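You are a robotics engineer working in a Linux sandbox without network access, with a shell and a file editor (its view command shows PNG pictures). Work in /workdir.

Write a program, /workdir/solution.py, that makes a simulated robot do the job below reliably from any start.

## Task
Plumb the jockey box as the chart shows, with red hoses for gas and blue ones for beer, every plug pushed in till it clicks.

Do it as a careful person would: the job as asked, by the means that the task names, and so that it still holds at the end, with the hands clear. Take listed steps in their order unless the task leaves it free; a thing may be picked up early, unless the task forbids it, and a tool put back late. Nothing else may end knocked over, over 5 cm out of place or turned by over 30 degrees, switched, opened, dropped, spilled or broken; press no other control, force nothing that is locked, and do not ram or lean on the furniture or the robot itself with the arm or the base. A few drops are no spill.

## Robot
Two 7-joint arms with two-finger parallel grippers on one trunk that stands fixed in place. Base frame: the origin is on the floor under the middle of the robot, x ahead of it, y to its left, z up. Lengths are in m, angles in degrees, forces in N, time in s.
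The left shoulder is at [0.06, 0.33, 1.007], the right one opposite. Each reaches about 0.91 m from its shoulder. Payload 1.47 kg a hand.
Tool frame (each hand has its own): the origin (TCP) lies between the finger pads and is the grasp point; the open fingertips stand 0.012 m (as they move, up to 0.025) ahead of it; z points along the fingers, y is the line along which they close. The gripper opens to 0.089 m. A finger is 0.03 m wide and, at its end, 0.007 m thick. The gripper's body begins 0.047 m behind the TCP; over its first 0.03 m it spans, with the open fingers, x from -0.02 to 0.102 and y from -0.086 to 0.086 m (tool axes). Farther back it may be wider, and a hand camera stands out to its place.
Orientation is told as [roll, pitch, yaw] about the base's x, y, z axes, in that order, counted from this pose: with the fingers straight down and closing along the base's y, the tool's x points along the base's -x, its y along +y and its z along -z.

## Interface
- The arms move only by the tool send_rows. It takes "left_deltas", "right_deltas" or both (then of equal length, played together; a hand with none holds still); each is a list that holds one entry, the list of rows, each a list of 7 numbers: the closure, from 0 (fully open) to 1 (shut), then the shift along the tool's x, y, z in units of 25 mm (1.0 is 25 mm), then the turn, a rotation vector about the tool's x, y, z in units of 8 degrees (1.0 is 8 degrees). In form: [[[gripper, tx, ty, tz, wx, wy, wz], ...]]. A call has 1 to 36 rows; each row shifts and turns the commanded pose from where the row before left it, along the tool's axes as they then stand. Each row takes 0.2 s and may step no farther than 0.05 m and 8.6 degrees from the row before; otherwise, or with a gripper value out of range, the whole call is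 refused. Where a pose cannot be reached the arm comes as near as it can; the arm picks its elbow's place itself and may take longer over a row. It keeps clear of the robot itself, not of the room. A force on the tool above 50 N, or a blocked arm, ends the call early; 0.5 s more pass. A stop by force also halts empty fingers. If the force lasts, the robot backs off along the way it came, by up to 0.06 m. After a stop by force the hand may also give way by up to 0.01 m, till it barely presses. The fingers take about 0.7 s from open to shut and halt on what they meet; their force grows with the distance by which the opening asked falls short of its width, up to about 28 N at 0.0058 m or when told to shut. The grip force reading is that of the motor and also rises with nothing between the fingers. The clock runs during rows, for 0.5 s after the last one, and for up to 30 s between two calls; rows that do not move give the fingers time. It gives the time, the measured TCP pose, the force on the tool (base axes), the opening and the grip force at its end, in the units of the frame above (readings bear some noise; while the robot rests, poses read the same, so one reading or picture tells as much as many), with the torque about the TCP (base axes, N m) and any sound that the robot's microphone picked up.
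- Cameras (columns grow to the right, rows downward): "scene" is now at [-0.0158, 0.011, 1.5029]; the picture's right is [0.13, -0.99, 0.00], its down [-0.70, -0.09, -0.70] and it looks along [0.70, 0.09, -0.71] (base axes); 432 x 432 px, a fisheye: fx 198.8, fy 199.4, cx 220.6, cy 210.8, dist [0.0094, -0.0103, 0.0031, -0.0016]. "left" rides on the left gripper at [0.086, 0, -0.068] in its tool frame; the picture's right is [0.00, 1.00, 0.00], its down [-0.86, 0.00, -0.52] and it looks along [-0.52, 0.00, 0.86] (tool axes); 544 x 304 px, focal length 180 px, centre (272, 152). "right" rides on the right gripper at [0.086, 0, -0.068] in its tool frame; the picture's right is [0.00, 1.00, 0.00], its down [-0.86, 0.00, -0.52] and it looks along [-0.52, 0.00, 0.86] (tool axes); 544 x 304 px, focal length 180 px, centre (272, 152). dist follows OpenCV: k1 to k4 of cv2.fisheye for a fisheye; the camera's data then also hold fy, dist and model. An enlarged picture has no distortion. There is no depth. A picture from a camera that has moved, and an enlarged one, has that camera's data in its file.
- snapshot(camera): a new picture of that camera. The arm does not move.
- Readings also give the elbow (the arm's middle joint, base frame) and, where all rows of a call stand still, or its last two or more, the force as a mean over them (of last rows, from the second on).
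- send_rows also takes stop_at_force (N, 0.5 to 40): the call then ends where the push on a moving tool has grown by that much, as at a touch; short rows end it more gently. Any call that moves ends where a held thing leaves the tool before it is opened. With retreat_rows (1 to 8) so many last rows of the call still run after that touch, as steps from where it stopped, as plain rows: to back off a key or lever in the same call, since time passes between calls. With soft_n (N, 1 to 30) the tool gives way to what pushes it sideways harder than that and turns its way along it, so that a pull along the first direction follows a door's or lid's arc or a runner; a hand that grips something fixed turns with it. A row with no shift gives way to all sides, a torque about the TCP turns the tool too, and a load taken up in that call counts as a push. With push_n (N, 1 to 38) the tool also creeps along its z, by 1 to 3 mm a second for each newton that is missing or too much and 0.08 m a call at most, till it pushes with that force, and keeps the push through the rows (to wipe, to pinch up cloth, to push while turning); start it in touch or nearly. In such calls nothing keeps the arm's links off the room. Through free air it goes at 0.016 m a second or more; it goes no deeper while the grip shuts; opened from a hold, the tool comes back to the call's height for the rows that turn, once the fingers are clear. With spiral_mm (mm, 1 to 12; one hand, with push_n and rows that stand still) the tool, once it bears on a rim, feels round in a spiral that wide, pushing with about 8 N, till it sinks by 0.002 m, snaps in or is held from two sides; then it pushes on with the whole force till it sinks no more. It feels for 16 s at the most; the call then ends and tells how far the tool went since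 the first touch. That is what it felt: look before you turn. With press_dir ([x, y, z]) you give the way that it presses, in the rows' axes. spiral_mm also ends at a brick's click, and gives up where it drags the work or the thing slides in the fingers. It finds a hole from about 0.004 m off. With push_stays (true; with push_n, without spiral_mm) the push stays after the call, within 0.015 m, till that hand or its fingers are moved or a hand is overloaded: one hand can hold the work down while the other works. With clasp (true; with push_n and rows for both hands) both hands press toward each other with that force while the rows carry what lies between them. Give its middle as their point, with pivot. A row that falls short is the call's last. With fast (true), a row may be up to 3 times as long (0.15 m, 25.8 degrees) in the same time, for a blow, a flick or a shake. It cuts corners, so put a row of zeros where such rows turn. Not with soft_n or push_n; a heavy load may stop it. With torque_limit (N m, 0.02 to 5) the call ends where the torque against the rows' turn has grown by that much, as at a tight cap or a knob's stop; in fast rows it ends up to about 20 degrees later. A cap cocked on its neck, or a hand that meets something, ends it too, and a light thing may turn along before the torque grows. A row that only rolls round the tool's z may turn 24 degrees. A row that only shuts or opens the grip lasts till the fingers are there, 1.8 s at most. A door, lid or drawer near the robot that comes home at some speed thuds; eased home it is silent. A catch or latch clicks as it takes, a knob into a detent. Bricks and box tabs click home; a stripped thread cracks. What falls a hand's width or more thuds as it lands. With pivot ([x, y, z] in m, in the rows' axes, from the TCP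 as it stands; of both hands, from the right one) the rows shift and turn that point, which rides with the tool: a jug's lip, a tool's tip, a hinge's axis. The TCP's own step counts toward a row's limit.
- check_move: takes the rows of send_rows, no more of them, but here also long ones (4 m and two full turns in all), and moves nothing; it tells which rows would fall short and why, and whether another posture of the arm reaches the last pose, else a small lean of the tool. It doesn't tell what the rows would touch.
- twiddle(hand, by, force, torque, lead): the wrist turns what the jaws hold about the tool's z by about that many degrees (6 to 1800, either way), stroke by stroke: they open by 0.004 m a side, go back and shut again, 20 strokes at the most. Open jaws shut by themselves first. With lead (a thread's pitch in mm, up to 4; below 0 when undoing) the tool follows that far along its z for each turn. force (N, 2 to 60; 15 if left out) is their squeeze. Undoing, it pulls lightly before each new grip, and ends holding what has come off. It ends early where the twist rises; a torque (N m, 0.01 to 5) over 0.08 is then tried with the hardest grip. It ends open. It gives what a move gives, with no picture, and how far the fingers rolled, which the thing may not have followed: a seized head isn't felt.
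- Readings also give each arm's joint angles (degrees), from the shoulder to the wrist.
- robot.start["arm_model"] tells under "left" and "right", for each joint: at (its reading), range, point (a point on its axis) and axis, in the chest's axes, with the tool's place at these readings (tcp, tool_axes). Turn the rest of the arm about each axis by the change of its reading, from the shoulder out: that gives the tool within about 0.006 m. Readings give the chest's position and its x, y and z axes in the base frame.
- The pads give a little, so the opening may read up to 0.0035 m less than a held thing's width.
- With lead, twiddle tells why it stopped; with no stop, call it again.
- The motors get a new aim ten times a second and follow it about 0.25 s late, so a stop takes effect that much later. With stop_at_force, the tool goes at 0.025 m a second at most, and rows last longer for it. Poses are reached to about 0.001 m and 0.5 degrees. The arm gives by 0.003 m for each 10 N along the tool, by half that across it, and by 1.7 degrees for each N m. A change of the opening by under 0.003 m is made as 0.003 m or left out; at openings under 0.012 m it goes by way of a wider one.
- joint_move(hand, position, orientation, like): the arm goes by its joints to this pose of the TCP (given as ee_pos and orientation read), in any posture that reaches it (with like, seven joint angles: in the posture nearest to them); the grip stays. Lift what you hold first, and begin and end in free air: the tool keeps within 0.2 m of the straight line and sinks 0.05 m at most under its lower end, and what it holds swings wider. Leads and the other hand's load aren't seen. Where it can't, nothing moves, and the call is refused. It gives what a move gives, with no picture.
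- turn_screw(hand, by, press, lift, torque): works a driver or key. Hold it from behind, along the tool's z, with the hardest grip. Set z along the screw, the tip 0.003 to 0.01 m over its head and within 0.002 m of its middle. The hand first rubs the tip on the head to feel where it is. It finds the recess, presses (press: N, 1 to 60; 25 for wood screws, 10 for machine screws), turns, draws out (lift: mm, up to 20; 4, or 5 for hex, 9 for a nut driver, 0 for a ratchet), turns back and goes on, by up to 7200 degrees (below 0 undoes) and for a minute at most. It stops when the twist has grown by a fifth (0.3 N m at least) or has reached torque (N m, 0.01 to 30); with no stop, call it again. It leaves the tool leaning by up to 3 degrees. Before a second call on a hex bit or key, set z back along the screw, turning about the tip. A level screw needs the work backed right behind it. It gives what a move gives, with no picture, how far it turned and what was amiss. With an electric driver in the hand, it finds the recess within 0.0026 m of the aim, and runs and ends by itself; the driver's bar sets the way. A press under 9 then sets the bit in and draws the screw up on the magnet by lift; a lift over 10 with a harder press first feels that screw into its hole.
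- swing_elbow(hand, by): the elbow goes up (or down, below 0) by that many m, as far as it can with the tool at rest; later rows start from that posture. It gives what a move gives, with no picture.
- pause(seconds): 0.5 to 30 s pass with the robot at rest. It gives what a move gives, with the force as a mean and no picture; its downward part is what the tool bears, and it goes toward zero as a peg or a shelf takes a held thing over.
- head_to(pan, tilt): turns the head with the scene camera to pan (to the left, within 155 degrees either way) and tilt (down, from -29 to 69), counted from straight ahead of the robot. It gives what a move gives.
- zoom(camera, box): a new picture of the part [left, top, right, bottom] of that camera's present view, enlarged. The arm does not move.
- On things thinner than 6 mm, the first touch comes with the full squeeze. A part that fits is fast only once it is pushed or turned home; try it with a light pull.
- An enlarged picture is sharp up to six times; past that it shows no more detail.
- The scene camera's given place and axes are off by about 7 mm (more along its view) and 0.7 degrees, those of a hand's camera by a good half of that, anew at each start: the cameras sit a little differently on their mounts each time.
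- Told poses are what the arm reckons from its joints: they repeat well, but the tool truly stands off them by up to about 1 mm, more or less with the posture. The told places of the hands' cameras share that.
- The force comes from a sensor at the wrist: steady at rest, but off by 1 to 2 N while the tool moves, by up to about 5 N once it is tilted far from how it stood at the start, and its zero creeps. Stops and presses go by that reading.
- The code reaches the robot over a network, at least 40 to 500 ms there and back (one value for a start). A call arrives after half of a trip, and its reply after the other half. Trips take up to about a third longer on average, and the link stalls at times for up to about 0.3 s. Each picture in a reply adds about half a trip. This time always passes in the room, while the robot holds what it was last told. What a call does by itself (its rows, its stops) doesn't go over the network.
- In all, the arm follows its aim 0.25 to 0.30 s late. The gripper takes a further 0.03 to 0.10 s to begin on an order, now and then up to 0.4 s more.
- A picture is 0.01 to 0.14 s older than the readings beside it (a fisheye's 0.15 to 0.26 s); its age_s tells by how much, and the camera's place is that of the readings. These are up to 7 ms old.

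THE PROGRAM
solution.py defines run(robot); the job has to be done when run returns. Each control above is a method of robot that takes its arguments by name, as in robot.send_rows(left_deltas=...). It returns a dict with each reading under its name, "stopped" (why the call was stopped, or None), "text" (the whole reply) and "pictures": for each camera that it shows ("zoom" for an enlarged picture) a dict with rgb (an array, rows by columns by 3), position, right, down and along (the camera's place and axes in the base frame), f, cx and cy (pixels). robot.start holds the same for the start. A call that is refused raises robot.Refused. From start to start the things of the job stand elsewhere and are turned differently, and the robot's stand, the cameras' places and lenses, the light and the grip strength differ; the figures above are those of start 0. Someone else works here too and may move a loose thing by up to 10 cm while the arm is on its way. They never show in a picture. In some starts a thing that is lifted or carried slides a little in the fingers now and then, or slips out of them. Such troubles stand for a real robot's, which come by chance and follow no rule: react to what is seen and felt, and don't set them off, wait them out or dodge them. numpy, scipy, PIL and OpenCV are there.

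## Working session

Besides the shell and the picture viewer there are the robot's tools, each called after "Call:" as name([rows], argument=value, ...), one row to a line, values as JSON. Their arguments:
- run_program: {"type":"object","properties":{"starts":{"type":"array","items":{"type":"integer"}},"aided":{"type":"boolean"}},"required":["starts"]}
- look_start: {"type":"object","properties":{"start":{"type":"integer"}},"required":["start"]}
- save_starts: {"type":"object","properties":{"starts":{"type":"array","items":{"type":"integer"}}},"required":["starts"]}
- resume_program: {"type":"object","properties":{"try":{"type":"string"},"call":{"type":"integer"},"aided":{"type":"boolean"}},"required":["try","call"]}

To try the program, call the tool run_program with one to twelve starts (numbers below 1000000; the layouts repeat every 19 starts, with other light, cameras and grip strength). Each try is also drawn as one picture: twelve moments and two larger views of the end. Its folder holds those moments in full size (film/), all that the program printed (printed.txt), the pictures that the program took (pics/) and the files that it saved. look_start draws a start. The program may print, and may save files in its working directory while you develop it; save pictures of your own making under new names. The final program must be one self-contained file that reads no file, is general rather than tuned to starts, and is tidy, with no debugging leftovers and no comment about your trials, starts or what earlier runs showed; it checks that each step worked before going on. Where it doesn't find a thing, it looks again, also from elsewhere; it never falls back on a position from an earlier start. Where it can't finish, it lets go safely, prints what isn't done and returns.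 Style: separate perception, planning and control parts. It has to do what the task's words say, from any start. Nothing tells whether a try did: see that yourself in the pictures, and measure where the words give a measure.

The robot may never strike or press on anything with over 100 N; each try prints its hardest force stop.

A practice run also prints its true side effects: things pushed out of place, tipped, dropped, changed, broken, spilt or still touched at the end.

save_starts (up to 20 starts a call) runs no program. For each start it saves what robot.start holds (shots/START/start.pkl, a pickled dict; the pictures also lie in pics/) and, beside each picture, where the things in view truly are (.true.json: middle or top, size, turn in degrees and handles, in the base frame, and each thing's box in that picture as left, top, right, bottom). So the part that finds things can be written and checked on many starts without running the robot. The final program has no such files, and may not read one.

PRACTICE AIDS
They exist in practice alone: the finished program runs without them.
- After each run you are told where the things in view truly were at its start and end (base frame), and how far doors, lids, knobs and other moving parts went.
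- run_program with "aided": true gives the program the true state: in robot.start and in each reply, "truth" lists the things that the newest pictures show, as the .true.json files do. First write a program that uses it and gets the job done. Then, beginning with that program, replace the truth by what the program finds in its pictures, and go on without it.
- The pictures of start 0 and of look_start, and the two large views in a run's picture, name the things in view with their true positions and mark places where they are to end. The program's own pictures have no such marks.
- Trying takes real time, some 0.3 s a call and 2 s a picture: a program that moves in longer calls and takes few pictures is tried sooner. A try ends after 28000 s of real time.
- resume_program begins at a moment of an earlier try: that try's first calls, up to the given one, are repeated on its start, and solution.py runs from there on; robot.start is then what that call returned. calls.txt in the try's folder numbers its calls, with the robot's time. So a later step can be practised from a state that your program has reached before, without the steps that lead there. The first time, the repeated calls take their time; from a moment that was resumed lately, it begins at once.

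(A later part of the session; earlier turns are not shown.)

```bash
cd /workdir && cat src/7_job.py
```

```text
# ======================================================================================
# The job
# ======================================================================================

USUAL_TABLE = 0.74
MOST_ROUNDS = 60
WIDE_OPENING = 0.08
# A pull on a finished hose with more than this many newtons could rock its keg.
GENTLE = 6
START_GAP = 0.005
PUSHES = np.r_[13:25:2, 25:31:0.6]
PULLS = -np.minimum(4 + np.arange(24), 14)
# How far the hand turns, in radians, for each newton metre that bends a plug in its socket.
BENDING_GIVE = 0.05
SEARCH = 0.001 * np.array([(0, 0), (0, 1.8), (0, -1.8), (2, 0), (-2, 0), (0, 3.6), (0, -3.6),
                           (2, 2.5), (-2, 2.5), (2, -2.5), (-2, -2.5)])
ROCKING = np.radians([(0, 0.5, 0), (0, 0, 0.3), (0, -0.5, 0), (0, 0, -0.3)])


class Job:
    def __init__(self, robot):
        self.link, self.head, self.bench = Link(robot), Head(robot), None
        self.hands = {name: Hand(self.link, name) for name in HANDS}

    # ---- Getting to know the bench ----

    def find_bench(self):
        """Look from one angle after another till all the fixtures show; give the pictures in which they do."""
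        for _ in Head.ANGLES:
            self.head.take_next_angle()
            tiles = self.head.raw_views()
            fixtures, table = find_fixtures(table_view(tiles, USUAL_TABLE))
            if sorted(fixture.kind for fixture in fixtures) == ["box", "keg", "keg", "regulator"]:
                self.bench = Bench(table, fixtures)
                return tiles
        raise Trouble("the two kegs, the regulator and the box were not all found")

    def look_round(self):
        """Measure the sockets and the cameras' mounts, and read which drink each socket is for."""
        tiles, sightings = self.find_bench(), []
        bench, fixtures = self.bench, self.bench.fixtures
        for tile in tiles:
            rings = find_rings(tile)
            sightings += [("scene", tile, fixture, match_rings(tile, rings, fixture, [0, 1], 0.012)) for fixture in fixtures]
        for hand in self.hands.values():
            sightings += self.tour(hand)
        mounts = adjust([sighting for sighting in sightings if sighting[3] is not None], fixtures)
        self.head.mount = mounts["scene"]
        for name, hand in self.hands.items():
            hand.mount = mounts[name]
        bench.table = float(np.median([fixture.middle[2] - KINDS[fixture.kind][2] for fixture in fixtures]))
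        top = table_view([tile.corrected(self.head.mount) for tile in tiles], bench.table)
        bench.colour, bench.outline = find_table(top, bench.table, fixtures)
        for keg, drink in zip(sorted(bench.kegs, key=lambda keg: greenness(top, keg)), DRINKS):
            keg.drinks = (drink, drink)
        for fixture in fixtures:
            if fixture.kind != "keg":
                fixture.drinks = DRINKS if reads_cider(top, fixture, 1) > reads_cider(top, fixture, 0) else DRINKS[::-1]
        bench.sockets = [Socket(fixture, index) for fixture in fixtures for index in (0, 1)]
        note_bench(self, sightings, mounts)  #DEV

    def tour(self, hand):
        """Show a hand's camera the nearest keg and panel from several sides."""
        sightings, side = [], SIDE[hand.name]
        keg, panel = (max((fixture for fixture in self.bench.fixtures if (fixture.kind == "keg") == is_keg),
                          key=lambda fixture: side * fixture.middle[1]) for is_keg in (True, False))
        stops = [(keg, pose_at(keg.middle + [-0.02, 0, 0.15], side * np.radians(yaw), np.radians(pitch)))
                 for yaw, pitch in ((190, 13), (100, 18), (95, 75), (135, 75))]
        for yaw, rise in ((45, 0.15), (0, 0.09)):
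            yaw = bearing(panel.back) + side * np.radians(yaw)
            stops.append((panel, pose_at(panel.middle - 0.2 * heading(yaw) + rise * UP, yaw, -0.2)))
        for fixture, pose in stops:
            ways = ([pose], [aloft(pose, hand.name, self.bench), pose])
            way = next((way for way in ways if way_is_clear([hand.pose] + way, self.bench, 0.04) and hand.reaches(way)), None)
            if way is not None:
                hand.go(*way)
                view = hand.raw_view(fixture.points, 0.07)
                sightings.append((hand.name, view, fixture, match_rings(view, find_rings(view), fixture, [0, 1], 0.06)))
        self.withdraw(hand)
        return sightings

    def look_over(self):
        top = table_view(self.head.views(), self.bench.table)
        follow_fixtures(top, self.bench)
        survey = survey_table(top, self.bench)
        note_survey(self, top, survey)  #DEV
        return survey

    def choose(self, plans):
        """The first of these plans that the arms can follow."""
        for plan in plans:
            ways = [(errand.grasp.hand, errand.waypoints) for errand in plan]
            ways += [(errand.tipping.hand, errand.tipping.waypoints) for errand in plan if errand.tipping]
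            if all(self.hands[name].reaches(way) for name, way in ways):
                return plan
        return None

    # ---- Getting away ----

    def shed(self, hand, pull):
        """Get rid of a hose that has caught on the hand and pulls it this way: give way, point the camera
        along the pull so that the hose slides off it, and draw back."""
        hand.move(moved(hand.here, 0.04 * pull), stop_at_force=10)
        pose = hand.here
        yaw = min((bearing(-pull) + 2 * np.pi * turns for turns in (-1, 0, 1)), key=lambda yaw: abs(yaw - pose[3]) + 9 * (not can_face(yaw, hand.name)))
        pose = pose_at(np.r_[pose[:2], max(pose[2], self.bench.table + 0.12)], yaw, -0.7)
        way = [pose, moved(pose, 0.08 * heading(yaw) + 0.03 * UP)]
        if way_is_clear([hand.here] + way, self.bench):
            hand.move(*way, stop_at_force=10)

    def withdraw(self, hand):
        """Feel the way up and over to the waiting place."""
        park, rest = park_pose(hand.name), hand.force
        for _ in range(5):
            top = aloft(hand.pose, hand.name, self.bench)
            ways = ([top, park], [top, np.r_[park[:3], top[3:]]], [np.r_[top[:3], hand.pose[3:]]])
            if hand.move(*next((way for way in ways if hand.reaches(way)), ways[-1]), stop_at_force=8) or not self.link.touched:
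                break
            note("HOOKED", (hand.force - rest).round(1)); note_scene(self)  #DEV
            self.shed(hand, unit(hand.force - rest))
        hand.settle_in_park()

    def leave(self, hand, opening):
        """Let go, back off along the fingers and go to wait."""
        if not hand.is_parked:
            hand.jaws(opening)
            hand.move(moved(hand.here, -0.08 * hand.tool[1][:, 2]), stop_at_force=8)
            self.withdraw(hand)

    # ---- Taking hold ----

    def sight(self, hand, grasp):
        """Look at a plug or hose from close by and say at which pose to take it."""
        point, yaw = grasp.pose[:3], grasp.pose[3]
        view = hand.view([point], 0.045)
        if grasp.plug:
            plug = plug_near(view, point, bearing(grasp.plug.axis), grasp.colour, self.bench)
            found = plug and (plug.at(HOLD_DISTANCE), yaw + wrap(bearing(plug.axis) - bearing(grasp.plug.axis)))
        else:
            found = hose_near(view, point, yaw, grasp.colour)
        note_sight(view, grasp, found)  #DEV
        if found:
            return pose_at(*found, *grasp.pose[4:])
        if self.bench.missed(grasp.pose):
            return grasp.pose
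        raise Trouble(f"the {grasp.colour} hose does not show where it was seen")

    def on_table(self, hand, pose):
        """The pose at which the fingertips, as they stand, would touch the table astride this grasp."""
        return moved(pose, (self.bench.table + fingertip_drop(pose, hand.read("width")) - pose[2]) * rising(pose))

    def touch_table(self, hand, pose):
        """Lower the hand, which is nearly there, till the fingertips just touch the table."""
        low, rest = self.on_table(hand, pose), hand.force[2]
        for _ in range(9):
            hand.nudge(np.r_[0.5 * (low[:2] - hand.point[:2]), -0.001])
            if hand.force[2] - rest > 1.3:
                break
        note("   touch", round((hand.point[2] - low[2]) * 1000, 1), ((hand.point - low[:3])[:2] * 1000).round(1))  #DEV
        if abs(hand.point[2] - low[2]) > 0.004:
            raise Trouble("the fingertips did not come down on the table")
        hand.nudge((0.0005 + 0.0003 * (hand.force[2] - rest)) * UP)

    def take(self, hand, grasp):
        hand.jaws(grasp.opening)
        hand.go(grasp.approach[0])
        hand.go(*grasp.approach[1:], stop_at_force=8)
        pose = self.sight(hand, grasp)
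        low = self.on_table(hand, pose)
        hand.go(moved(low, 0.024 * rising(pose)), stop_at_force=8)
        if not hand.move(moved(low, 0.0035 * rising(pose)), step=0.003, stop_at_force=4):
            hand.go(moved(low, 0.022 * rising(pose)))
            hand.jaws(2 * (BODY_RADIUS if grasp.plug else HOSE_RADIUS) + 0.004)
            hand.go(moved(low, 0.0035 * rising(pose)), step=0.003, stop_at_force=4)
        self.touch_table(hand, pose)
        if abs(pose[5]) > 0.2:
            hand.jaws(2 * BODY_RADIUS + 0.003)
            self.touch_table(hand, pose)
        hand.jaws(0)
        if not (hand.holds_plug if grasp.plug else hand.holds_hose):
            raise Trouble("the fingers did not close on the plug or hose alone")
        return Grip.at(pose, hand.point[2] - self.bench.table)

    # ---- Plugging in ----

    def line_up(self, hand, socket, grip):
        """Look at the plug in the fingers and at its socket; give the pose with the tip before the hole."""
        if not hand.holds_plug:
            raise Trouble("the plug has slipped out of the fingers")
        inward = socket.fixture.inward
        view = hand.view([hand.point, socket.point], 0.025)
        axes = hand.tool[1] @ FINGERS_DOWN @ turn([0, grip.lean, 0])
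        shift, tilt, plug_fit = find_held_plug(view, socket.colour, hand.point + axes @ grip.middle, axes)
        point, ring_fit = locate_ring(view, socket.point, inward, socket.colour, 0.014)
        note("   ring", round(ring_fit, 2), ((point - socket.point) * 1000).round(1), "plug", round(plug_fit, 2), (shift * 1000).round(1), np.degrees(tilt).round(1))  #DEV
        note_held(hand, "standoff", grip, view)  #DEV
        if ring_fit < 0.4:
            raise Trouble(f"{socket} is not where it was seen")
        grip = grip.slipped(shift + [0, 0, 0.0005], tilt)
        start = moved(grip.pose_before(socket, hand.pose, START_GAP), point - socket.point)
        if plug_fit < 0.15 or not way_is_clear([start, moved(start, (START_GAP + STEM_END) * inward)], self.bench, -0.002):
            raise Trouble("the plug has slipped in the fingers")
        return start

    def ease_along(self, hand, socket, aim, rest, pushes):
        """Push a plug along its socket with these forces in turn, and yield its depth after each.

        The hand gives way to what pushes the plug sideways or bends it, and rocks it, so that it cannot wedge.
        """
        inward, frame, trim = socket.fixture.inward, plug_axes(aim, socket), np.zeros(3)
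        for count, push in enumerate(pushes):
            (force, torque), (tcp, axes) = hand.load - rest, hand.tool
            lever = tcp - hand.point + HOLD_DISTANCE * inward - 0.008 * inward
            trim = np.clip(trim + BENDING_GIVE * (torque + np.cross(lever, force)) @ frame * [0, 1, 1], -0.09, 0.09)
            rocking = ROCKING[count % 4] * np.clip(count - 3, 0, 5)
            twist = 0.8 * rotvec_of(turn(frame @ (trim + rocking)) @ tool_of(aim)[1] @ axes.T)
            advance = np.clip(0.0007 * (push + force @ inward), -0.003, 0.003)
            hand.nudge(advance * inward + 0.0003 * (force - inward * (force @ inward)) + np.cross(twist, lever), twist)
            note("      bend", ((torque + np.cross(lever, force)) @ frame).round(2), np.degrees(trim).round(1))  #DEV
            yield (hand.point - aim[:3]) @ inward - START_GAP

    def press_in(self, hand, socket, aim, rest):
        """Push on till the plug clicks home or will not go farther; False if it has not moved at all."""
        clicks, depths = self.link.clicks, []
        for depth in self.ease_along(hand, socket, aim, rest, PUSHES):
            depths.append(depth)
            socket.filled, progress = self.link.clicks > clicks, depth - depths[0]
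            if socket.filled or progress > STEM_END + 0.003 or (len(depths) > 6 and progress < 0.001):
                break
        note("   pressed", len(depths) - 1, socket.filled, round(depth * 1000, 1), (hand.force - rest[0]).round(1))  #DEV
        hand.nudge(0.0004 * (hand.force - rest[0]))
        return progress >= 0.001

    def draw_out(self, hand, socket, aim, rest):
        """Work a plug that has not clicked out of its socket; False if it sticks."""
        return any(depth < 0.004 for depth in self.ease_along(hand, socket, aim, rest, PULLS))

    def feel_in(self, hand, socket, start, rest):
        """Feel for the hole round the place where it was seen and press the plug in; unless it clicks, draw it out again."""
        inward, face = socket.fixture.inward, 0.0
        for left, up in SEARCH:
            aim = moved(start, plug_axes(start, socket) @ [0, left, up])
            hand.go(moved(aim, -0.007 * inward), step=0.005, stop_at_force=8)
            hand.move(aim, step=0.004, stop_at_force=6)
            hand.move(moved(aim, (START_GAP + face + 0.008) * inward), step=0.0016, stop_at_force=9)
            depth = (hand.point - aim[:3]) @ inward - START_GAP
            note("   mouth", left, up, round(depth * 1000, 1))  #DEV
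            in_hole = hand.holds_plug and depth > face + 0.0025 and self.press_in(hand, socket, aim, rest)
            for _ in range(3):
                if in_hole and not socket.filled and not self.draw_out(hand, socket, aim, rest):
                    self.press_in(hand, socket, aim, rest)
                else:
                    break
            if socket.filled:
                return
            hand.move(moved(aim, -0.003 * inward), step=0.004, stop_at_force=15)
            if in_hole or not hand.holds_plug:
                return
            face = depth

    def push_home(self, hand, socket, grip):
        standoff, rest = hand.pose, hand.load
        for _ in range(4):
            self.feel_in(hand, socket, self.line_up(hand, socket, grip), rest)
            if socket.filled:
                return
            hand.go(standoff, step=0.005, stop_at_force=15)
        raise Trouble(f"no click at {socket}")

    # ---- Carrying ----

    def go_back(self, hands, ways):
        """Lead the hands back along these ways from where they have come to."""
        nearest = int(np.argmin(hands[0].distances(np.array(ways[0]))))
        return move_together(hands, [way[nearest::-1] for way in ways], stop_at_force=10)

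    def set_down(self, hand):
        low = np.r_[hand.pose[:2], self.bench.table + fingertip_drop(hand.pose, 0) + 0.002, hand.pose[3:]]
        hand.move(low, step=0.004, stop_at_force=4)

    def put_back(self, errands):
        """Lay a hose back to where it lay."""
        hands = [self.hands[errand.grasp.hand] for errand in errands]
        if hands:
            self.go_back(hands, [[moved(errand.grasp.pose, 0.015 * rising(errand.grasp.pose))] + errand.lift for errand in errands])
        for hand in hands:
            self.set_down(hand)

    def put_aside(self, errand, anchor, survey):
        """Lay down the free end of a hose that is plugged in at `anchor`."""
        hand = self.hands[errand.grasp.hand]
        way = next((way for way in ways_aside(errand.grasp, hand.pose, anchor, survey, self.bench) if hand.reaches(way)), None)
        if way:
            hand.move(*way, stop_at_force=10)
        self.set_down(hand)

    def deliver(self, hand, errand, grip):
        try:
            hand.go(*errand.carry, stop_at_force=10 if errand.socket or errand.tipping else GENTLE)
            if errand.socket:
                self.push_home(hand, errand.socket, grip)
            else:
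                self.set_down(hand)
        except Trouble:
            self.bench.misses.append(errand.carry[-1])
            self.go_back([hand], [errand.lift[-1:] + errand.carry])
            raise

    @contextmanager
    def tipped(self, tipping):
        """Hold a keg tipped back for a while, if the errand asks for that."""
        if tipping is None:
            yield
            return
        hand = self.hands[tipping.hand]
        hand.jaws(WIDE_OPENING)
        hand.go(tipping.approach[0])
        hand.go(*tipping.approach[1:], step=0.01, stop_at_force=8)
        hand.jaws(0)
        try:
            if abs(hand.read("width") - KEG_BLOCK_DEPTH) > 0.006:
                raise Trouble("the fingers did not close on the keg's top")
            hand.go(*tipping.back, step=0.005, stop_at_force=35)
            note_scene(self)  #DEV
            yield
            tipping.keg.points = tipping.upright
        finally:
            self.go_back([hand], [tipping.arc])
            self.leave(hand, WIDE_OPENING)

    def carry_out(self, plan, survey):
        hands, grips, under_way = [self.hands[errand.grasp.hand] for errand in plan], [], []
        note_plan(plan)  #DEV
        try:
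            for hand, busy in zip(hands, plan):
                grips.append(self.take(hand, busy.grasp))
            under_way = list(plan)
            if not move_together(hands, [errand.lift for errand in plan], stop_at_force=GENTLE):
                raise Trouble("the hose could not be lifted")
            note_scene(self)  #DEV
            for hand, busy, grip in zip(hands, plan, grips):
                with self.tipped(busy.tipping):
                    self.deliver(hand, busy, grip)
                note_scene(self)  #DEV
                under_way.remove(busy)
                self.leave(hand, busy.grasp.opening)
        except Trouble as trouble:
            print(f"{trouble}; trying again")
            note("TROUBLE", trouble)  #DEV
            note_scene(self)  #DEV
            self.bench.misses.append(busy.grasp.pose)
            holding = [errand for errand in under_way if self.hands[errand.grasp.hand].read("width") > 0.002]
            self.bench.snags += bool(holding)
            if holding and plan[0].socket and plan[0].socket.filled:
                self.put_aside(holding[0], plan[0].socket, survey)
            else:
                self.put_back(holding)
            for hand, errand in zip(hands, plan):
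                self.leave(hand, errand.grasp.opening)

    # ---- The whole job ----

    def let_go(self):
        for hand in self.hands.values():
            with suppress(Trouble):
                self.leave(hand, max(hand.read("width"), PLUG_OPENINGS[0]))

    def plumb(self):
        """Look, plan and act, again and again, till every socket has its plug."""
        planner, plan, blanks = Planner(self.bench), None, 0
        for _ in range(MOST_ROUNDS):
            if all(socket.filled for socket in self.bench.sockets) or blanks > len(Head.ANGLES):
                break
            survey = self.look_over()
            plan = self.choose(planner.plans(survey, plan))
            blanks = 0 if plan else blanks + 1
            if plan is None:
                note("NOPLAN")  #DEV
                self.bench.misses.clear()
                self.head.take_next_angle()
                continue
            with suppress(Trouble):
                self.carry_out(plan, survey)
            self.let_go()
        self.look_over()  #DEV

    def work(self):
        for hand in self.hands.values():
            hand.settle_in_park()
        self.look_round()
        self.plumb()
        left_over = [str(socket) for socket in self.bench.sockets if not socket.filled]
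        if left_over:
            raise Trouble("no plug is in " + ", ".join(left_over))


def run(robot):
    job = Job(robot)
    try:
        job.work()
        print("All four hoses are plugged in, each plug with a click.")
    except Trouble as trouble:
        if job.bench:
            job.let_go()
        print(f"The jockey box is not fully plumbed: {trouble}.")
```

```bash
cd /workdir && sed -n 292,462p src/5_plans.py
```

```text
        lift = lifted(grasp, 0.12 if socket.on_keg else 0.06, 0.025)
        way = way_to(socket, lift, grasp.grip, grasp.hand, bench, tether_of(hose))
        if way and way_is_clear([grasp.pose, lift], bench) and keeps_off([grasp.pose, lift, way[0]], survey.strands):
            yield [Errand(grasp, [lift], way, socket)]


# ---- Looking ahead -------------------------------------------------------------------
# Here a hose is a line of points from one plug's tip to the other's. Lines come in stacks, so
# that many ways in which a hose might lie are weighed at once.

def plugs_on(lines):
    """Where the plug at the start of each of these lines is held, and the way that it points."""
    outward = unit((lines[:, 0] - lines[:, 5]) * [1, 1, 0])
    return lines[:, 0] - (STEM_END - HOLD_DISTANCE) * outward, np.arctan2(outward[:, 1], outward[:, 0])


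def taking_costs(lines, hand, bench):
    """How hard it is for this hand to take the plug at the start of each line, other hoses aside.

    At about BLOCKED it has to be shifted first, and at twice that it can only be drawn away by its hose.
    """
    points, yaws = plugs_on(lines)
    reach, inside = stretch(points, hand), bench.inside(points)
    poses = np.column_stack(np.broadcast_arrays(*points.T[:2], bench.table + BODY_RADIUS, yaws, -LEANS["box"][0], 0))
    return (3 * np.maximum(reach - 0.55, 0) + 3 * np.maximum(0.24 - reach, 0) + 2 * np.maximum(0.07 - inside, 0)
            + 2 * BLOCKED * (ramp(clearance(poses, bench, PLUG_OPENINGS[0]), 0.02, -0.035) + ramp(inside, 0.03, 0.0)))


def gaps(lines, others):
    """How far, seen from above, each point of a line is from the other line."""
    first, second = (some[..., 0] + 1j * some[..., 1] for some in (lines, others))
    return np.abs(first[:, :, None] - second[:, None]).min(2)


def crowding(lines, others):
    """How much another hose, and more so its plugs, is in the way of the fingers at the start of each line."""
    room = np.minimum(gaps(lines[:, 2:6], others), gaps(lines[:, 2:6], others[:, np.r_[1:5, -5:-1]]) - 0.006).min(1)
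    return 1.7 * BLOCKED * ramp(room, 0.036, 0.0)


def burden(uppers, lowers):
    """How much of a hose comes up with one that it lies on; one that ends nearby just slides off."""
    runs = np.linspace(0, STRETCHED, LINE_POINTS)
    return 2 * BLOCKED * np.max((gaps(uppers, lowers) < 0.008) * ramp(np.minimum(runs, runs[::-1]), 0, 0.27), axis=1)


def peril(lines, bench):
    """How near each of these lines is to sliding over the table's edge."""
    return 4 * BLOCKED * ramp(bench.inside(lines[:, 6:-6:3]).min(1), 0.035, -0.02)


def contact(lines, hose, survey):
    """The share of each of these lines that lies on or right beside the other loose hoses."""
    others = np.vstack([NOTHING] + [other.spots for other in survey.hoses if other is not hose])
    return np.mean(cKDTree(others[:, :2]).query(lines[:, ::2, :2])[0] < 0.014, axis=1)


def highest(values):
    return functools.reduce(np.maximum, values, np.zeros((1, 1)))


def span_of(panel, bench):
    return np.linalg.norm(bench.keg_socket(panel).point - panel.point)


class Outlook:
    """How hard it will be to connect the loose hoses, in each order in which that can be done.

    A finished hose arches over the table and the hoses that are still on it. The arches that are there or come
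    next count the most, as there is time to get out from under the others.
    """
    ARCH_WEIGHTS = (1.5, 1.5, 0.7, 0.5)

    def __init__(self, survey, bench, shifted=None, lays=None):
        """With `lays`, it is for each of the ways in which the `shifted` hose may come to lie."""
        self.bench, self.hoses = bench, [hose for hose in survey.hoses if not hose.anchor]
        self.panels = [socket for socket in bench.sockets if not socket.on_keg and not socket.filled]
        lines = {hose: lays.lines if hose is shifted else hose.line(hose.ends[0])[None] for hose in self.hoses}
        ends = {hose: sorted([line, line[:, ::-1]], key=lambda end: -end[:, 0, 1].mean()) for hose, line in lines.items()}
        arches = {None: survey.strands, **{panel: expected_course(panel, bench) for panel in self.panels}}
        self.taking = {hose: sum(taking_costs(end, hand, bench) for end, hand in zip(ends[hose], HANDS)) for hose in self.hoses}
        self.perils = {hose: peril(line, bench) for hose, line in lines.items()}
        self.crowded, self.burdened, self.hindered = {}, {}, {}
        for hose, other in itertools.permutations(self.hoses, 2):
            is_under = other in hose.under
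            if shifted in (hose, other) and (lays.high or not (is_under or hose in other.under)):
                is_under = other is shifted
            self.crowded[hose, other] = np.array([crowding(end, lines[other]) for end in ends[hose]])
            self.burdened[hose, other] = burden(lines[other], lines[hose]) if is_under else 0
        for hose, (panel, strands) in itertools.product(self.hoses, arches.items()):
            depth = np.maximum(lines[hose][..., 0].mean(1) - strands[:, 0].min(initial=np.inf), 0)
            self.hindered[hose, panel] = np.array([hindrance(*plugs_on(end), strands, bench) for end in ends[hose]] + [1.2 * depth])

    def access(self, hose, later, built):
        """How hard it is to get at both plugs of a hose, with these still on the table and those connections built."""
        return (self.taking[hose] * (1.5 if built else 1) + highest(self.crowded[hose, other] for other in later).sum(0)
                + highest(weight * self.hindered[hose, arch] for arch, weight in zip((None,) + built, self.ARCH_WEIGHTS)).sum(0))

    def difficulty(self, hose, panel, later, built):
        """Of each colour the long connection should come first, as the short one bows out over more of the table."""
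        longer = any(other.colour == panel.colour and other not in built and span_of(other, self.bench) > span_of(panel, self.bench)
                     for other in self.panels)
        return (self.access(hose, later, built) + sum(self.burdened[hose, other] for other in later) + 2 * BLOCKED * longer
                + self.perils[hose] * (1 if built else 0.5))

    def beginnings(self):
        """For each hose and socket to begin with, the cost of the easiest order."""
        costs = {}
        for hoses, panels in itertools.product(itertools.permutations(self.hoses), itertools.permutations(self.panels, len(self.hoses))):
            if hoses and all(hose.colour == panel.colour for hose, panel in zip(hoses, panels)):
                cost = sum(self.difficulty(hoses[i], panels[i], hoses[i + 1:], panels[:i]) for i in range(len(hoses)))
                costs[hoses[0], panels[0]] = np.minimum(cost, costs.get((hoses[0], panels[0]), np.inf))
        return costs

    def cost(self):
        return np.min(list(self.beginnings().values()) or [[0.0]], axis=0)


# ---- Moving a hose to a better place -------------------------------------------------

@dataclass
class Lays:
    """Ways in which a hose may lie once one end has been laid down anew: its lines from that end, and
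    the roots from which it runs straight there.

    Held low, a hose is drawn along its own course. Held `high`, it stretches out, and its other plug comes
    straight toward the hand. Either way it has to be pulled; pushed back along itself, it bulges and springs.
    """
    high: bool
    lines: np.ndarray
    roots: np.ndarray
    costs: np.ndarray

    @classmethod
    def of(cls, line, high, anchored, survey, bench):
        tips = np.array(list(itertools.product(np.arange(0.2, 0.72, 0.015), np.arange(-0.68, 0.69, 0.02), [bench.table + BODY_RADIUS])))
        length, travel = arc_lengths(line)[-1], np.linalg.norm(tips - line[0], axis=1)
        fixed = STUB * anchored
        reaches = np.minimum(0.33 + travel + (high or anchored), length - fixed)
        roots = points_along(line, reaches)
        spans = np.linalg.norm(tips - roots, axis=1)
        slack = (STRETCHED - fixed - 0.05 * anchored if high or anchored else np.linalg.norm(line[0] - roots, axis=1)) - spans
        runs = np.linspace(0, STRETCHED if high or anchored else length, LINE_POINTS)[:, None]
        lines = np.where((runs < spans)[..., None], tips + runs[..., None] * unit(roots - tips), points_along(line, reaches + runs - spans))
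        good = (travel > 0.04) & (bench.inside(tips) > 0.03) & (slack > 0 if anchored else slack < 0.03)
        belly = np.sqrt(3 / 8 * spans * np.maximum(reaches - spans - 0.006, 0))
        costs = (0.07 * travel + (5 if anchored else 1) * np.maximum(slack - 0.01, 0)
                 + 2 * BLOCKED * (not anchored) * ramp(bench.inside((tips + roots) / 2) - belly, 0.03, -0.03))
        lays = cls(high, lines.swapaxes(0, 1), roots, costs).only(good)
        near_part = lays.lines[:, :50:3]
        lays.costs += ramp(distance_to_fixtures(near_part, bench).min(1), 0.03, 0)
        return lays.only(cKDTree(survey.strands[:, :2]).query(near_part[..., :2])[0].min(1) > 0.02 * high - 0.001)

    @classmethod
    def lanes(cls, hose, survey, bench):
        """The straight lines across the table, in front of the finished hoses, in which both hands can lay a hose."""
        places = np.array(list(itertools.product(np.arange(0.2, 0.64, 0.012), np.arange(-0.27, 0.28, 0.03),
                                                 [bench.table + BODY_RADIUS], np.linspace(-0.2, 0.2, 9))))
        lines = places[:, None, :3] + STRETCHED * np.linspace(0.5, -0.5, LINE_POINTS)[:, None] * heading(np.pi / 2 + places[:, 3:])
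        lines = lines[bench.inside(lines[:, [0, -1]]).min(1) > 0.04]
        lines = lines[np.minimum(distance_to_fixtures(lines[:, ::3], bench),
                                 cKDTree(survey.strands[:, :2]).query(lines[:, ::3, :2])[0] + 0.01).min(1) > 0.03]
        travel = np.linalg.norm(lines.mean(1) - hose.path.mean(0), axis=1)
        return cls(True, lines, lines[:, -1], 0.07 * travel + 0.4 * contact(lines, hose, survey))

    def only(self, rows):
        return Lays(self.high, self.lines[rows], self.roots[rows], self.costs[rows])

    def holds(self, grasp, start):
        """The poses of a hand with this grasp that lay the end down, and the effort to get there from `start`."""
        points, yaws = plugs_on(self.lines)
```

```bash
cd /workdir && cat src/2_hoses.py src/3_bench.py
```

```text
# ---- Hoses ---------------------------------------------------------------------------

@dataclass(eq=False)
class Socket:
    fixture: Fixture
    index: int
    filled: bool = False

    @property
    def point(self):
        return self.fixture.points[self.index]

    @property
    def colour(self):
        return self.fixture.colours[self.index]

    @property
    def drink(self):
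        return self.fixture.drinks[self.index]

    @property
    def on_keg(self):
        return self.fixture.kind == "keg"

    def at(self, distance):
        return self.point + distance * self.fixture.inward

    def __str__(self):
        return f"the {self.colour} {self.drink} socket of the {self.fixture.kind}"


@dataclass(eq=False)
class Hose:
    """A traced hose; an end is a Plug, a filled Socket or None where it runs out of sight.

    It lies `under` the other unfinished hoses that cross over it.
    """
    colour: str
    ends: tuple
    path: np.ndarray
    under: set = field(default_factory=set)

    @property
    def anchor(self):
        return next((end for end in self.ends if isinstance(end, Socket)), None)

    @property
    def spots(self):
        """Points all along the hose and its plugs."""
        return np.vstack([self.path] + [end.at(run) for end in self.ends if end for run in np.arange(FERRULE_END, 0.005, 0.003)])

    def other(self, end):
        return self.ends[1] if end is self.ends[0] else self.ends[0]

    def hidden(self, end):
        """How much of the hose lies out of sight at this end."""
        return 0.0 if end else max(HOSE_LENGTH - arc_lengths(self.path)[-1], 0)

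    def path_from(self, end):
        return self.path if end is self.ends[0] else self.path[::-1]

    def line(self, end):
        """Points about a centimetre apart from the tip of the plug at this end to the tip of the other."""
        def tip(some):
            path = self.path_from(some)
            beyond = min(self.hidden(some), 0.06) + STEM_END - FERRULE_END
            return some.at(STEM_END) if some else path[0] + beyond * unit(path[0] - path[:10][-1])

        points = np.vstack([tip(end), self.path_from(end)[::5], tip(self.other(end))])
        return points_along(points, np.linspace(0, arc_lengths(points)[-1], LINE_POINTS))


def centre_lines(rgb, level):
    """Points on the middle lines of the tubes in a colour map, with their directions."""
    shaded = level * rgb.max(-1) / max(np.percentile(rgb.max(-1)[level > 0.5], 70), 1)
    dx, dy, dxx, dxy, dyy = (ndimage.gaussian_filter(shaded, 2.2, order=order)
                             for order in ((0, 1), (1, 0), (0, 2), (1, 1), (2, 0)))
    rows, columns = np.nonzero(level > 0.5)
    dx, dy, dxx, dxy, dyy = (d[rows, columns] for d in (dx, dy, dxx, dxy, dyy))
    along = 0.5 * np.arctan2(2 * dxy, dxx - dyy)
    bulge = np.hypot((dxx - dyy) / 2, dxy) - (dxx + dyy) / 2
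    across = np.column_stack([-np.sin(along), np.cos(along)])
    shift = (dx * across[:, 0] + dy * across[:, 1]) / np.maximum(bulge, 1e-6)
    crest = (bulge > 0.015) & (np.abs(shift) < 0.75) & (np.abs(dxx + dyy) < 1.5 * bulge)
    points = (np.column_stack([columns, rows]) + shift[:, None] * across)[crest]
    tree, free, kept = cKDTree(points), np.ones(len(points), bool), []
    for i in np.argsort(-bulge[crest]):
        if free[i]:
            kept.append(i)
            free[tree.query_ball_point(points[i], 2.5)] = False
    return points[kept], along[crest][kept]


class Tracer:
    """Finds the smoothest ways along the hoses of one colour in a top view of 1 mm a pixel."""

    def __init__(self, top, table, colour, covered, ends):
        self.top, self.table, self.colour, self.ends = top, table, colour, ends
        level = colour_map(top.rgb, colour)
        bodies = np.zeros(level.shape, np.uint8)
        for end in ends:
            line = np.round(top.project([end.at(-0.004), end.at(BODY_END + 0.004)])).astype(int)
            cv2.line(bodies, tuple(line[0]), tuple(line[1]), 1, 19)
        points, angles = centre_lines(top.rgb, level * (1 - bodies))
        self.count = len(points)
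        roots = np.array([top.project(end.at(FERRULE_END)) for end in ends])
        outward = np.array([bearing(top.project(end.at(FERRULE_END - 0.01)) - root) for end, root in zip(ends, roots)])
        self.points = np.vstack([points, points, roots, roots])
        angles = np.r_[angles, angles + np.pi, outward, outward + np.pi]
        passable = np.maximum(level, 0.9 * np.maximum(covered, bodies))
        self.links, self.costs = self.link(angles, cv2.dilate(passable, np.ones((2, 2))))
        self.unexplained = np.full(len(self.points), np.inf)

    def link(self, angles, passable):
        """Join points that a hose could run through one after the other; bends and gaps cost."""
        pairs = cKDTree(self.points).query_pairs(190, output_type="ndarray")
        start, stop = np.vstack([pairs, pairs[:, ::-1]]).T
        chord = self.points[stop] - self.points[start]
        length, direction = np.linalg.norm(chord, axis=1), np.arctan2(chord[:, 1], chord[:, 0])
        first, last = wrap(angles[start] - direction), wrap(angles[stop] - direction)
        good = (length > 5) & (np.abs(first) < 0.7) & (np.abs(last) < 0.7)
        start, stop, chord, length, first, last = (a[good] for a in (start, stop, chord, length, first, last))
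        steps = np.linspace(0.03, 0.97, 20)[:, None]
        gap = 1 - sample(passable, self.points[start][:, None] + steps * chord[:, None]).mean(1)
        costs = (40 * (first ** 2 + first * last + last ** 2) / length + 0.3 * gap * length
                 + 0.002 * length + 0.03 * np.maximum(length - 16, 0))
        good = gap * length < 40
        return np.array([start[good], stop[good]]), costs[good]

    def search(self, first, taken):
        """The cost of the best way from an end to each point, and the point before it on that way."""
        size = len(self.points)
        span = np.linalg.norm(np.subtract(*self.points[self.links]), axis=1)
        graph = sparse.csr_matrix((self.costs + 0.05 * span * taken[self.links[1]], self.links), (size, size))
        return csgraph.dijkstra(graph, indices=2 * self.count + first, return_predecessors=True)

    def way(self, node, before):
        nodes = [node]
        while before[nodes[-1]] >= 0:
            nodes.append(before[nodes[-1]])
        return resampled(self.points[nodes[::-1]], 2)

    def trace(self, first, second, taken):
        """The way from one end to another (or as far as it goes), avoiding points already taken."""
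        costs, before = self.search(first, taken)
        if second is None:
            run = np.zeros(len(costs))
            for node in np.argsort(costs)[1:np.isfinite(costs).sum()]:
                run[node] = run[before[node]] + np.linalg.norm(self.points[node] - self.points[before[node]])
            node = int(np.argmax(np.where(run < 1000 * HOSE_LENGTH, 0.05 * run - costs, -np.inf)))
        else:
            node = 2 * self.count + len(self.ends) + second
        return costs[node], self.way(node, before)

    def finished(self, panel, keg):
        """The course of a finished hose; later ways keep off it."""
        costs, before = self.search(self.ends.index(panel), self.unexplained < 3)
        away = np.linalg.norm(self.points - self.top.project(keg.at(-0.07)), axis=1)
        pixels = self.way(int(np.argmin(costs + 0.12 * away)), before)
        self.unexplained = np.minimum(self.unexplained, cKDTree(pixels).query(self.points)[0])
        return hanging_course(self.top, pixels, panel, keg, self.table)

    def hose(self, first, second, pixels):
        """Lift a way into space: a hose comes down to the table some way from a socket."""
        ends = (self.ends[first], None if second is None else self.ends[second])
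        run, heights = arc_lengths(pixels) / 1000, np.full(len(pixels), self.table + HOSE_RADIUS)
        for end, distance in zip(ends, (run, run[-1] - run)):
            if isinstance(end, Socket):
                heights += (end.point[2] - self.table) * (1 + np.cos(np.pi * ramp(distance, 0, 0.16))) / 2
        rays = self.top.ray(pixels)
        return Hose(self.colour, ends, self.top.position + rays * ((heights - self.top.position[2]) / rays[:, 2])[:, None])

    def explain(self, pairs, whole):
        """Trace these pairs of ends; the cost says how badly they explain the picture."""
        distance, total, hoses = self.unexplained, 0.0, []
        for first, second in pairs:
            cost, pixels = self.trace(first, second, distance < 3)
            hose = self.hose(first, second, pixels)
            excess = arc_lengths(hose.path)[-1] - HOSE_LENGTH
            if second is None:
                total += 6 - 20 * min(excess, 0)
            else:
                spread = 0.008 + 0.008 * sum(isinstance(end, Socket) for end in hose.ends)
                total += 3 * np.log1p((excess / spread) ** 2 / 2) + 30 * abs(excess)
            total += min(cost, 60)
            distance = np.minimum(distance, cKDTree(pixels).query(self.points)[0])
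            hoses.append(hose)
        return total + whole * 0.15 * np.sum(distance[:self.count] > 6), hoses

    def unfinished(self, ends, count):
        """The `count` hoses that best join up these ends."""
        results = [self.explain(order, count == 2)
                   for pairs in pairings([self.ends.index(end) for end in ends], count)
                   if not any(second is not None and isinstance(self.ends[first], Socket) and isinstance(self.ends[second], Socket)
                              for first, second in pairs)
                   for order in itertools.permutations(pairs)]
        return min(results, key=lambda result: result[0])[1] if results else []


def hanging_course(top, pixels, panel, keg, table):
    """The course of a hose that hangs by its weight between two sockets and shows along these pixels."""
    link, floor = 0.025, table + HOSE_RADIUS
    first, last = ([socket.at(FERRULE_END + run) for run in (link, 0)] for socket in (panel, keg))
    seen = resampled(pixels, 20)
    outermost = top.at_height(pixels[min(90, len(pixels) - 1)], floor + 0.08)
    guess = np.array([first[1], outermost, (outermost + keg.at(-0.17)) / 2, keg.at(-0.09), last[1]])
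    guess = resampled(guess, arc_lengths(guess)[-1] / (HOSE_LENGTH / link - 0.5))

    def errors(inner):
        nodes = np.vstack([first, inner.reshape(-1, 3), last[::-1]])
        line, heights = top.project(nodes[1:-1]), nodes[:, 2] - floor
        steps, offsets = np.diff(line, axis=0), seen[:, None] - line[:-1]
        share = np.clip(np.sum(offsets * steps, -1) / (np.sum(steps ** 2, -1) + 1e-9), 0, 1)
        misses = np.linalg.norm(offsets - share[..., None] * steps, axis=-1).min(1)
        return np.concatenate([50 * (np.linalg.norm(np.diff(nodes, axis=0), axis=1) - link), 9 * np.diff(nodes, 2, axis=0).ravel(),
                               np.sqrt(link * (np.abs(heights) + 0.01)), 10 * np.minimum(heights, 0), 0.005 * misses])

    inner = optimize.least_squares(errors, guess[1:-1].ravel(), max_nfev=120).x
    return resampled(np.vstack([first[1], inner.reshape(-1, 3), last[1]]), 0.004)


def pairings(ends, hoses):
    """All ways to share these ends out among at most so many hoses."""
    if not ends:
        yield []
    elif hoses:
        for mate in ends[1:] + [None]:
            for rest in pairings([end for end in ends[1:] if end != mate], hoses - 1):
                yield [(ends[0], mate)] + rest


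def crossings(first, second):
    """Where two paths cross, as pairs of indices."""
    distances, nearest = cKDTree(second[:, :2]).query(first[:, :2])
    sides = np.sign(np.cross(np.gradient(second, axis=0)[nearest], first - second[nearest])[:, 2])
    return [(i, nearest[i]) for i in np.flatnonzero((sides[:-1] != sides[1:]) & (distances[:-1] < 0.004))]


def interruption(top, hose, index):
    """How much a hose's looks change about this point of its path; the upper of two runs on evenly."""
    pixels = top.project(hose.path[max(index - 7, 0):index + 8])
    corner = np.maximum(pixels.min(0).astype(int) - 12, 0)
    patch, pixels = top.rgb[corner[1]:corner[1] + 60, corner[0]:corner[0] + 60], pixels - corner
    layers = list(np.log(channels(patch))) + [colour_map(patch, hose.colour)]
    run = np.linspace(-1, 1, len(pixels))[:, None, None]
    across = unit(pixels[-1] - pixels[0])[::-1] * [-1, 1]
    scores = []
    for tilt, bow in itertools.product(np.linspace(-2, 2, 5), repeat=2):
        points = pixels[:, None] + across * (tilt * run + bow * (0.5 - run ** 2) + np.arange(-2.5, 3)[:, None])
        values = np.array([sample(layer, points) for layer in layers])
        scores.append(values[:3].std(1).mean() + 0.2 * (1 - values[3].mean()))
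    return min(scores)


def sort_out_crossings(top, hoses):
    for pair in itertools.combinations(hoses, 2):
        for indices in crossings(pair[0].path, pair[1].path):
            (upper, _), (lower, _) = sorted(zip(pair, indices), key=lambda part: interruption(top, *part))
            lower.under.add(upper)


@dataclass
class Survey:
    """Loose plugs, unfinished hoses, points on the finished ones and every spot that a hose covers."""
    plugs: list
    hoses: list
    strands: np.ndarray
    clutter: np.ndarray

    def hose_of(self, end):
        return next((hose for hose in self.hoses if any(end is other for other in hose.ends)), None)


def blank_out(top, points, radius):
    """A mask of the top view that covers what stands at these points."""
    mask = np.zeros(top.rgb.shape[:2], np.uint8)
    for point in points:
        scale = top.f / (top.position[2] - point[2])
        cv2.circle(mask, tuple(np.round(top.project(point)).astype(int)), int(radius * scale), 1, -1)
    return mask


def survey_table(top, bench):
    """Read the loose plugs and the hoses from a top view of the whole table."""
    table, rgb = bench.table, top.rgb.copy()
    rgb[blank_out(top, [socket.point for socket in bench.sockets], RING_RADIUS + 0.003) > 0] = 0
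    rgb[blank_out(top, [socket.at(-0.02) for socket in bench.sockets if socket.filled], 0.012) > 0] = 0
    top = View(rgb, top.position, top.axes, top.f, top.centre)
    masks = {}
    for colour in COLOURS:
        mask = (colour_map(rgb, colour) > 0.5).astype(np.uint8)
        masks[colour] = mask & ~cv2.dilate(cv2.morphologyEx(mask, cv2.MORPH_OPEN, np.ones((40, 40))), np.ones((31, 31)))
        rgb[mask > masks[colour]] = 0
    hidden = blank_out(top, [np.r_[keg.middle[:2], table + rise] for keg in bench.kegs for rise in (0, 0.05, 0.1)], KEG_RADIUS)
    plugs, hoses, strands = [], [], NOTHING
    for colour, other in zip(COLOURS, COLOURS[::-1]):
        panels = [socket for socket in bench.sockets if socket.filled and socket.colour == colour and not socket.on_keg]
        done = [panel for panel in panels if bench.keg_socket(panel).filled]
        loose = [plug for plug in find_plugs(top, table, colour, bench.colour)
                 if plug.score > 0.76 and all(np.linalg.norm(plug.at(BODY_END / 2) - top.at_height(top.project(socket.at(-0.02)), table)) > 0.025
                                              for socket in bench.sockets if socket.filled)][:4 - len(panels) - len(done)]
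        if not panels + loose:
            continue
        tracer = Tracer(top, table, colour, np.maximum(hidden, cv2.dilate(masks[other], np.ones((5, 5)))), panels + loose)
        strands = np.vstack([strands] + [tracer.finished(panel, bench.keg_socket(panel)) for panel in done])
        hoses += tracer.unfinished([end for end in tracer.ends if end not in done], 2 - len(done))
        plugs += loose
    sort_out_crossings(top, hoses)
    spots = np.argwhere((masks["red"] | masks["blue"])[::2, ::2])[:, ::-1] * 2
    spots = spots[cKDTree(top.project(strands)).query(spots)[0] > 11]
    return Survey(plugs, hoses, strands, np.vstack([top.at_height(spots, table + HOSE_RADIUS), strands]))

@dataclass
class Bench:
    """The table, what stands on it, the poses at which a step has come to nothing, and how often a hose has held a hand back."""
    table: float
    fixtures: list
    colour: np.ndarray = None
    outline: np.ndarray = None
    sockets: list = field(default_factory=list)
    misses: list = field(default_factory=list)
    snags: int = 0

    @property
    def kegs(self):
        return [fixture for fixture in self.fixtures if fixture.kind == "keg"]

    def inside(self, points):
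        """How far these points lie within the table's edge."""
        normals = unit(np.roll(self.outline, -1, 0) - self.outline)[:, ::-1] * [-1, 1]
        normals *= np.sign(np.sum((self.outline.mean(0) - self.outline) * normals, 1))[:, None]
        return np.min(np.sum((np.asarray(points)[..., None, :2] - self.outline) * normals, -1), -1)

    def lean_of(self, keg):
        """The angle by which a keg is tipped, going by how high its top is."""
        return max(keg.middle[2] - self.table - KINDS["keg"][2], 0) / KEG_RADIUS

    def missed(self, pose):
        """How often a step at about this pose has come to nothing."""
        return sum(np.linalg.norm(miss[:3] - pose[:3]) < 0.012 and abs(miss[3] - pose[3]) < 0.4 and abs(miss[5] - pose[5]) < 0.25
                   for miss in self.misses)

    def keg_socket(self, socket):
        """The socket that the chart joins to this one of the regulator or the box."""
        return next(other for other in self.sockets
                    if other.on_keg and (other.colour, other.drink) == (socket.colour, socket.drink))


def table_view(views, table):
    return top_view(views, table + BODY_RADIUS, (0.05, 1.0), (-0.85, 0.85), 0.001)


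def follow_fixtures(top, bench):
    """Set the fixtures to where their free sockets show now, if they have been moved."""
    rings = find_rings(top)
    for fixture in bench.fixtures:
        free = [socket.index for socket in bench.sockets if socket.fixture is fixture and not socket.filled]
        others = top.project([socket.point for socket in bench.sockets if socket.fixture is not fixture or socket.filled])
        strays = [ring for ring in rings if np.linalg.norm(others - ring.pixel, axis=1).min() > 20]
        pixels = match_rings(top, strays, fixture, free, 0.13) if free else None
        if pixels is not None:
            shifts = top.at_height(pixels, fixture.middle[2]) - fixture.points[free]
            note("   follow", fixture.kind, (shifts[:, :2] * 1000).round(1).tolist()) if np.abs(shifts).max() > 0.002 else 0  #DEV
            if np.linalg.norm(shifts, axis=1).max() > 0.005:
                fixture.points = fixture.points + shifts


def close_up(view, point, step, half=0.06):
    """A top view of what lies round a point at its height, from a hand's camera."""
    return top_view([view], point[2], (point[0] - half, point[0] + half), (point[1] - half, point[1] + half), step)


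def plug_near(view, point, yaw, colour, bench):
    """The plug that lies about here, in a picture from close by; None if there is none."""
    plugs = find_plugs(close_up(view, point, 0.0005), point[2] - BODY_RADIUS, colour, bench.colour)
    return next((plug for plug in plugs if plug.score > 0.65 and plug.axis @ heading(yaw) > 0.9
                 and np.linalg.norm(plug.at(HOLD_DISTANCE) - point) < 0.015), None)


def hose_near(view, point, yaw, colour):
    """The point and the bearing of the hose that runs about here, in a picture from close by."""
    top = close_up(view, point, 0.001)
    level = colour_map(top.rgb, colour)
    if level.max() <= 0.5:
        return None
    pixels, angles = centre_lines(top.rgb, level)
    points, turns = top.at_height(pixels, point[2]), wrap(2 * (-angles - np.pi / 2 - yaw)) / 2
    misfits = np.linalg.norm(points - point, axis=1) / 0.015 + np.abs(turns) / 0.8
    if not len(points) or misfits.min() > 1.3:
        return None
    near = (np.linalg.norm(points - points[misfits.argmin()], axis=1) < 0.007) & (np.abs(turns - turns[misfits.argmin()]) < 0.3)
    return points[near].mean(0), yaw + turns[near].mean()
```

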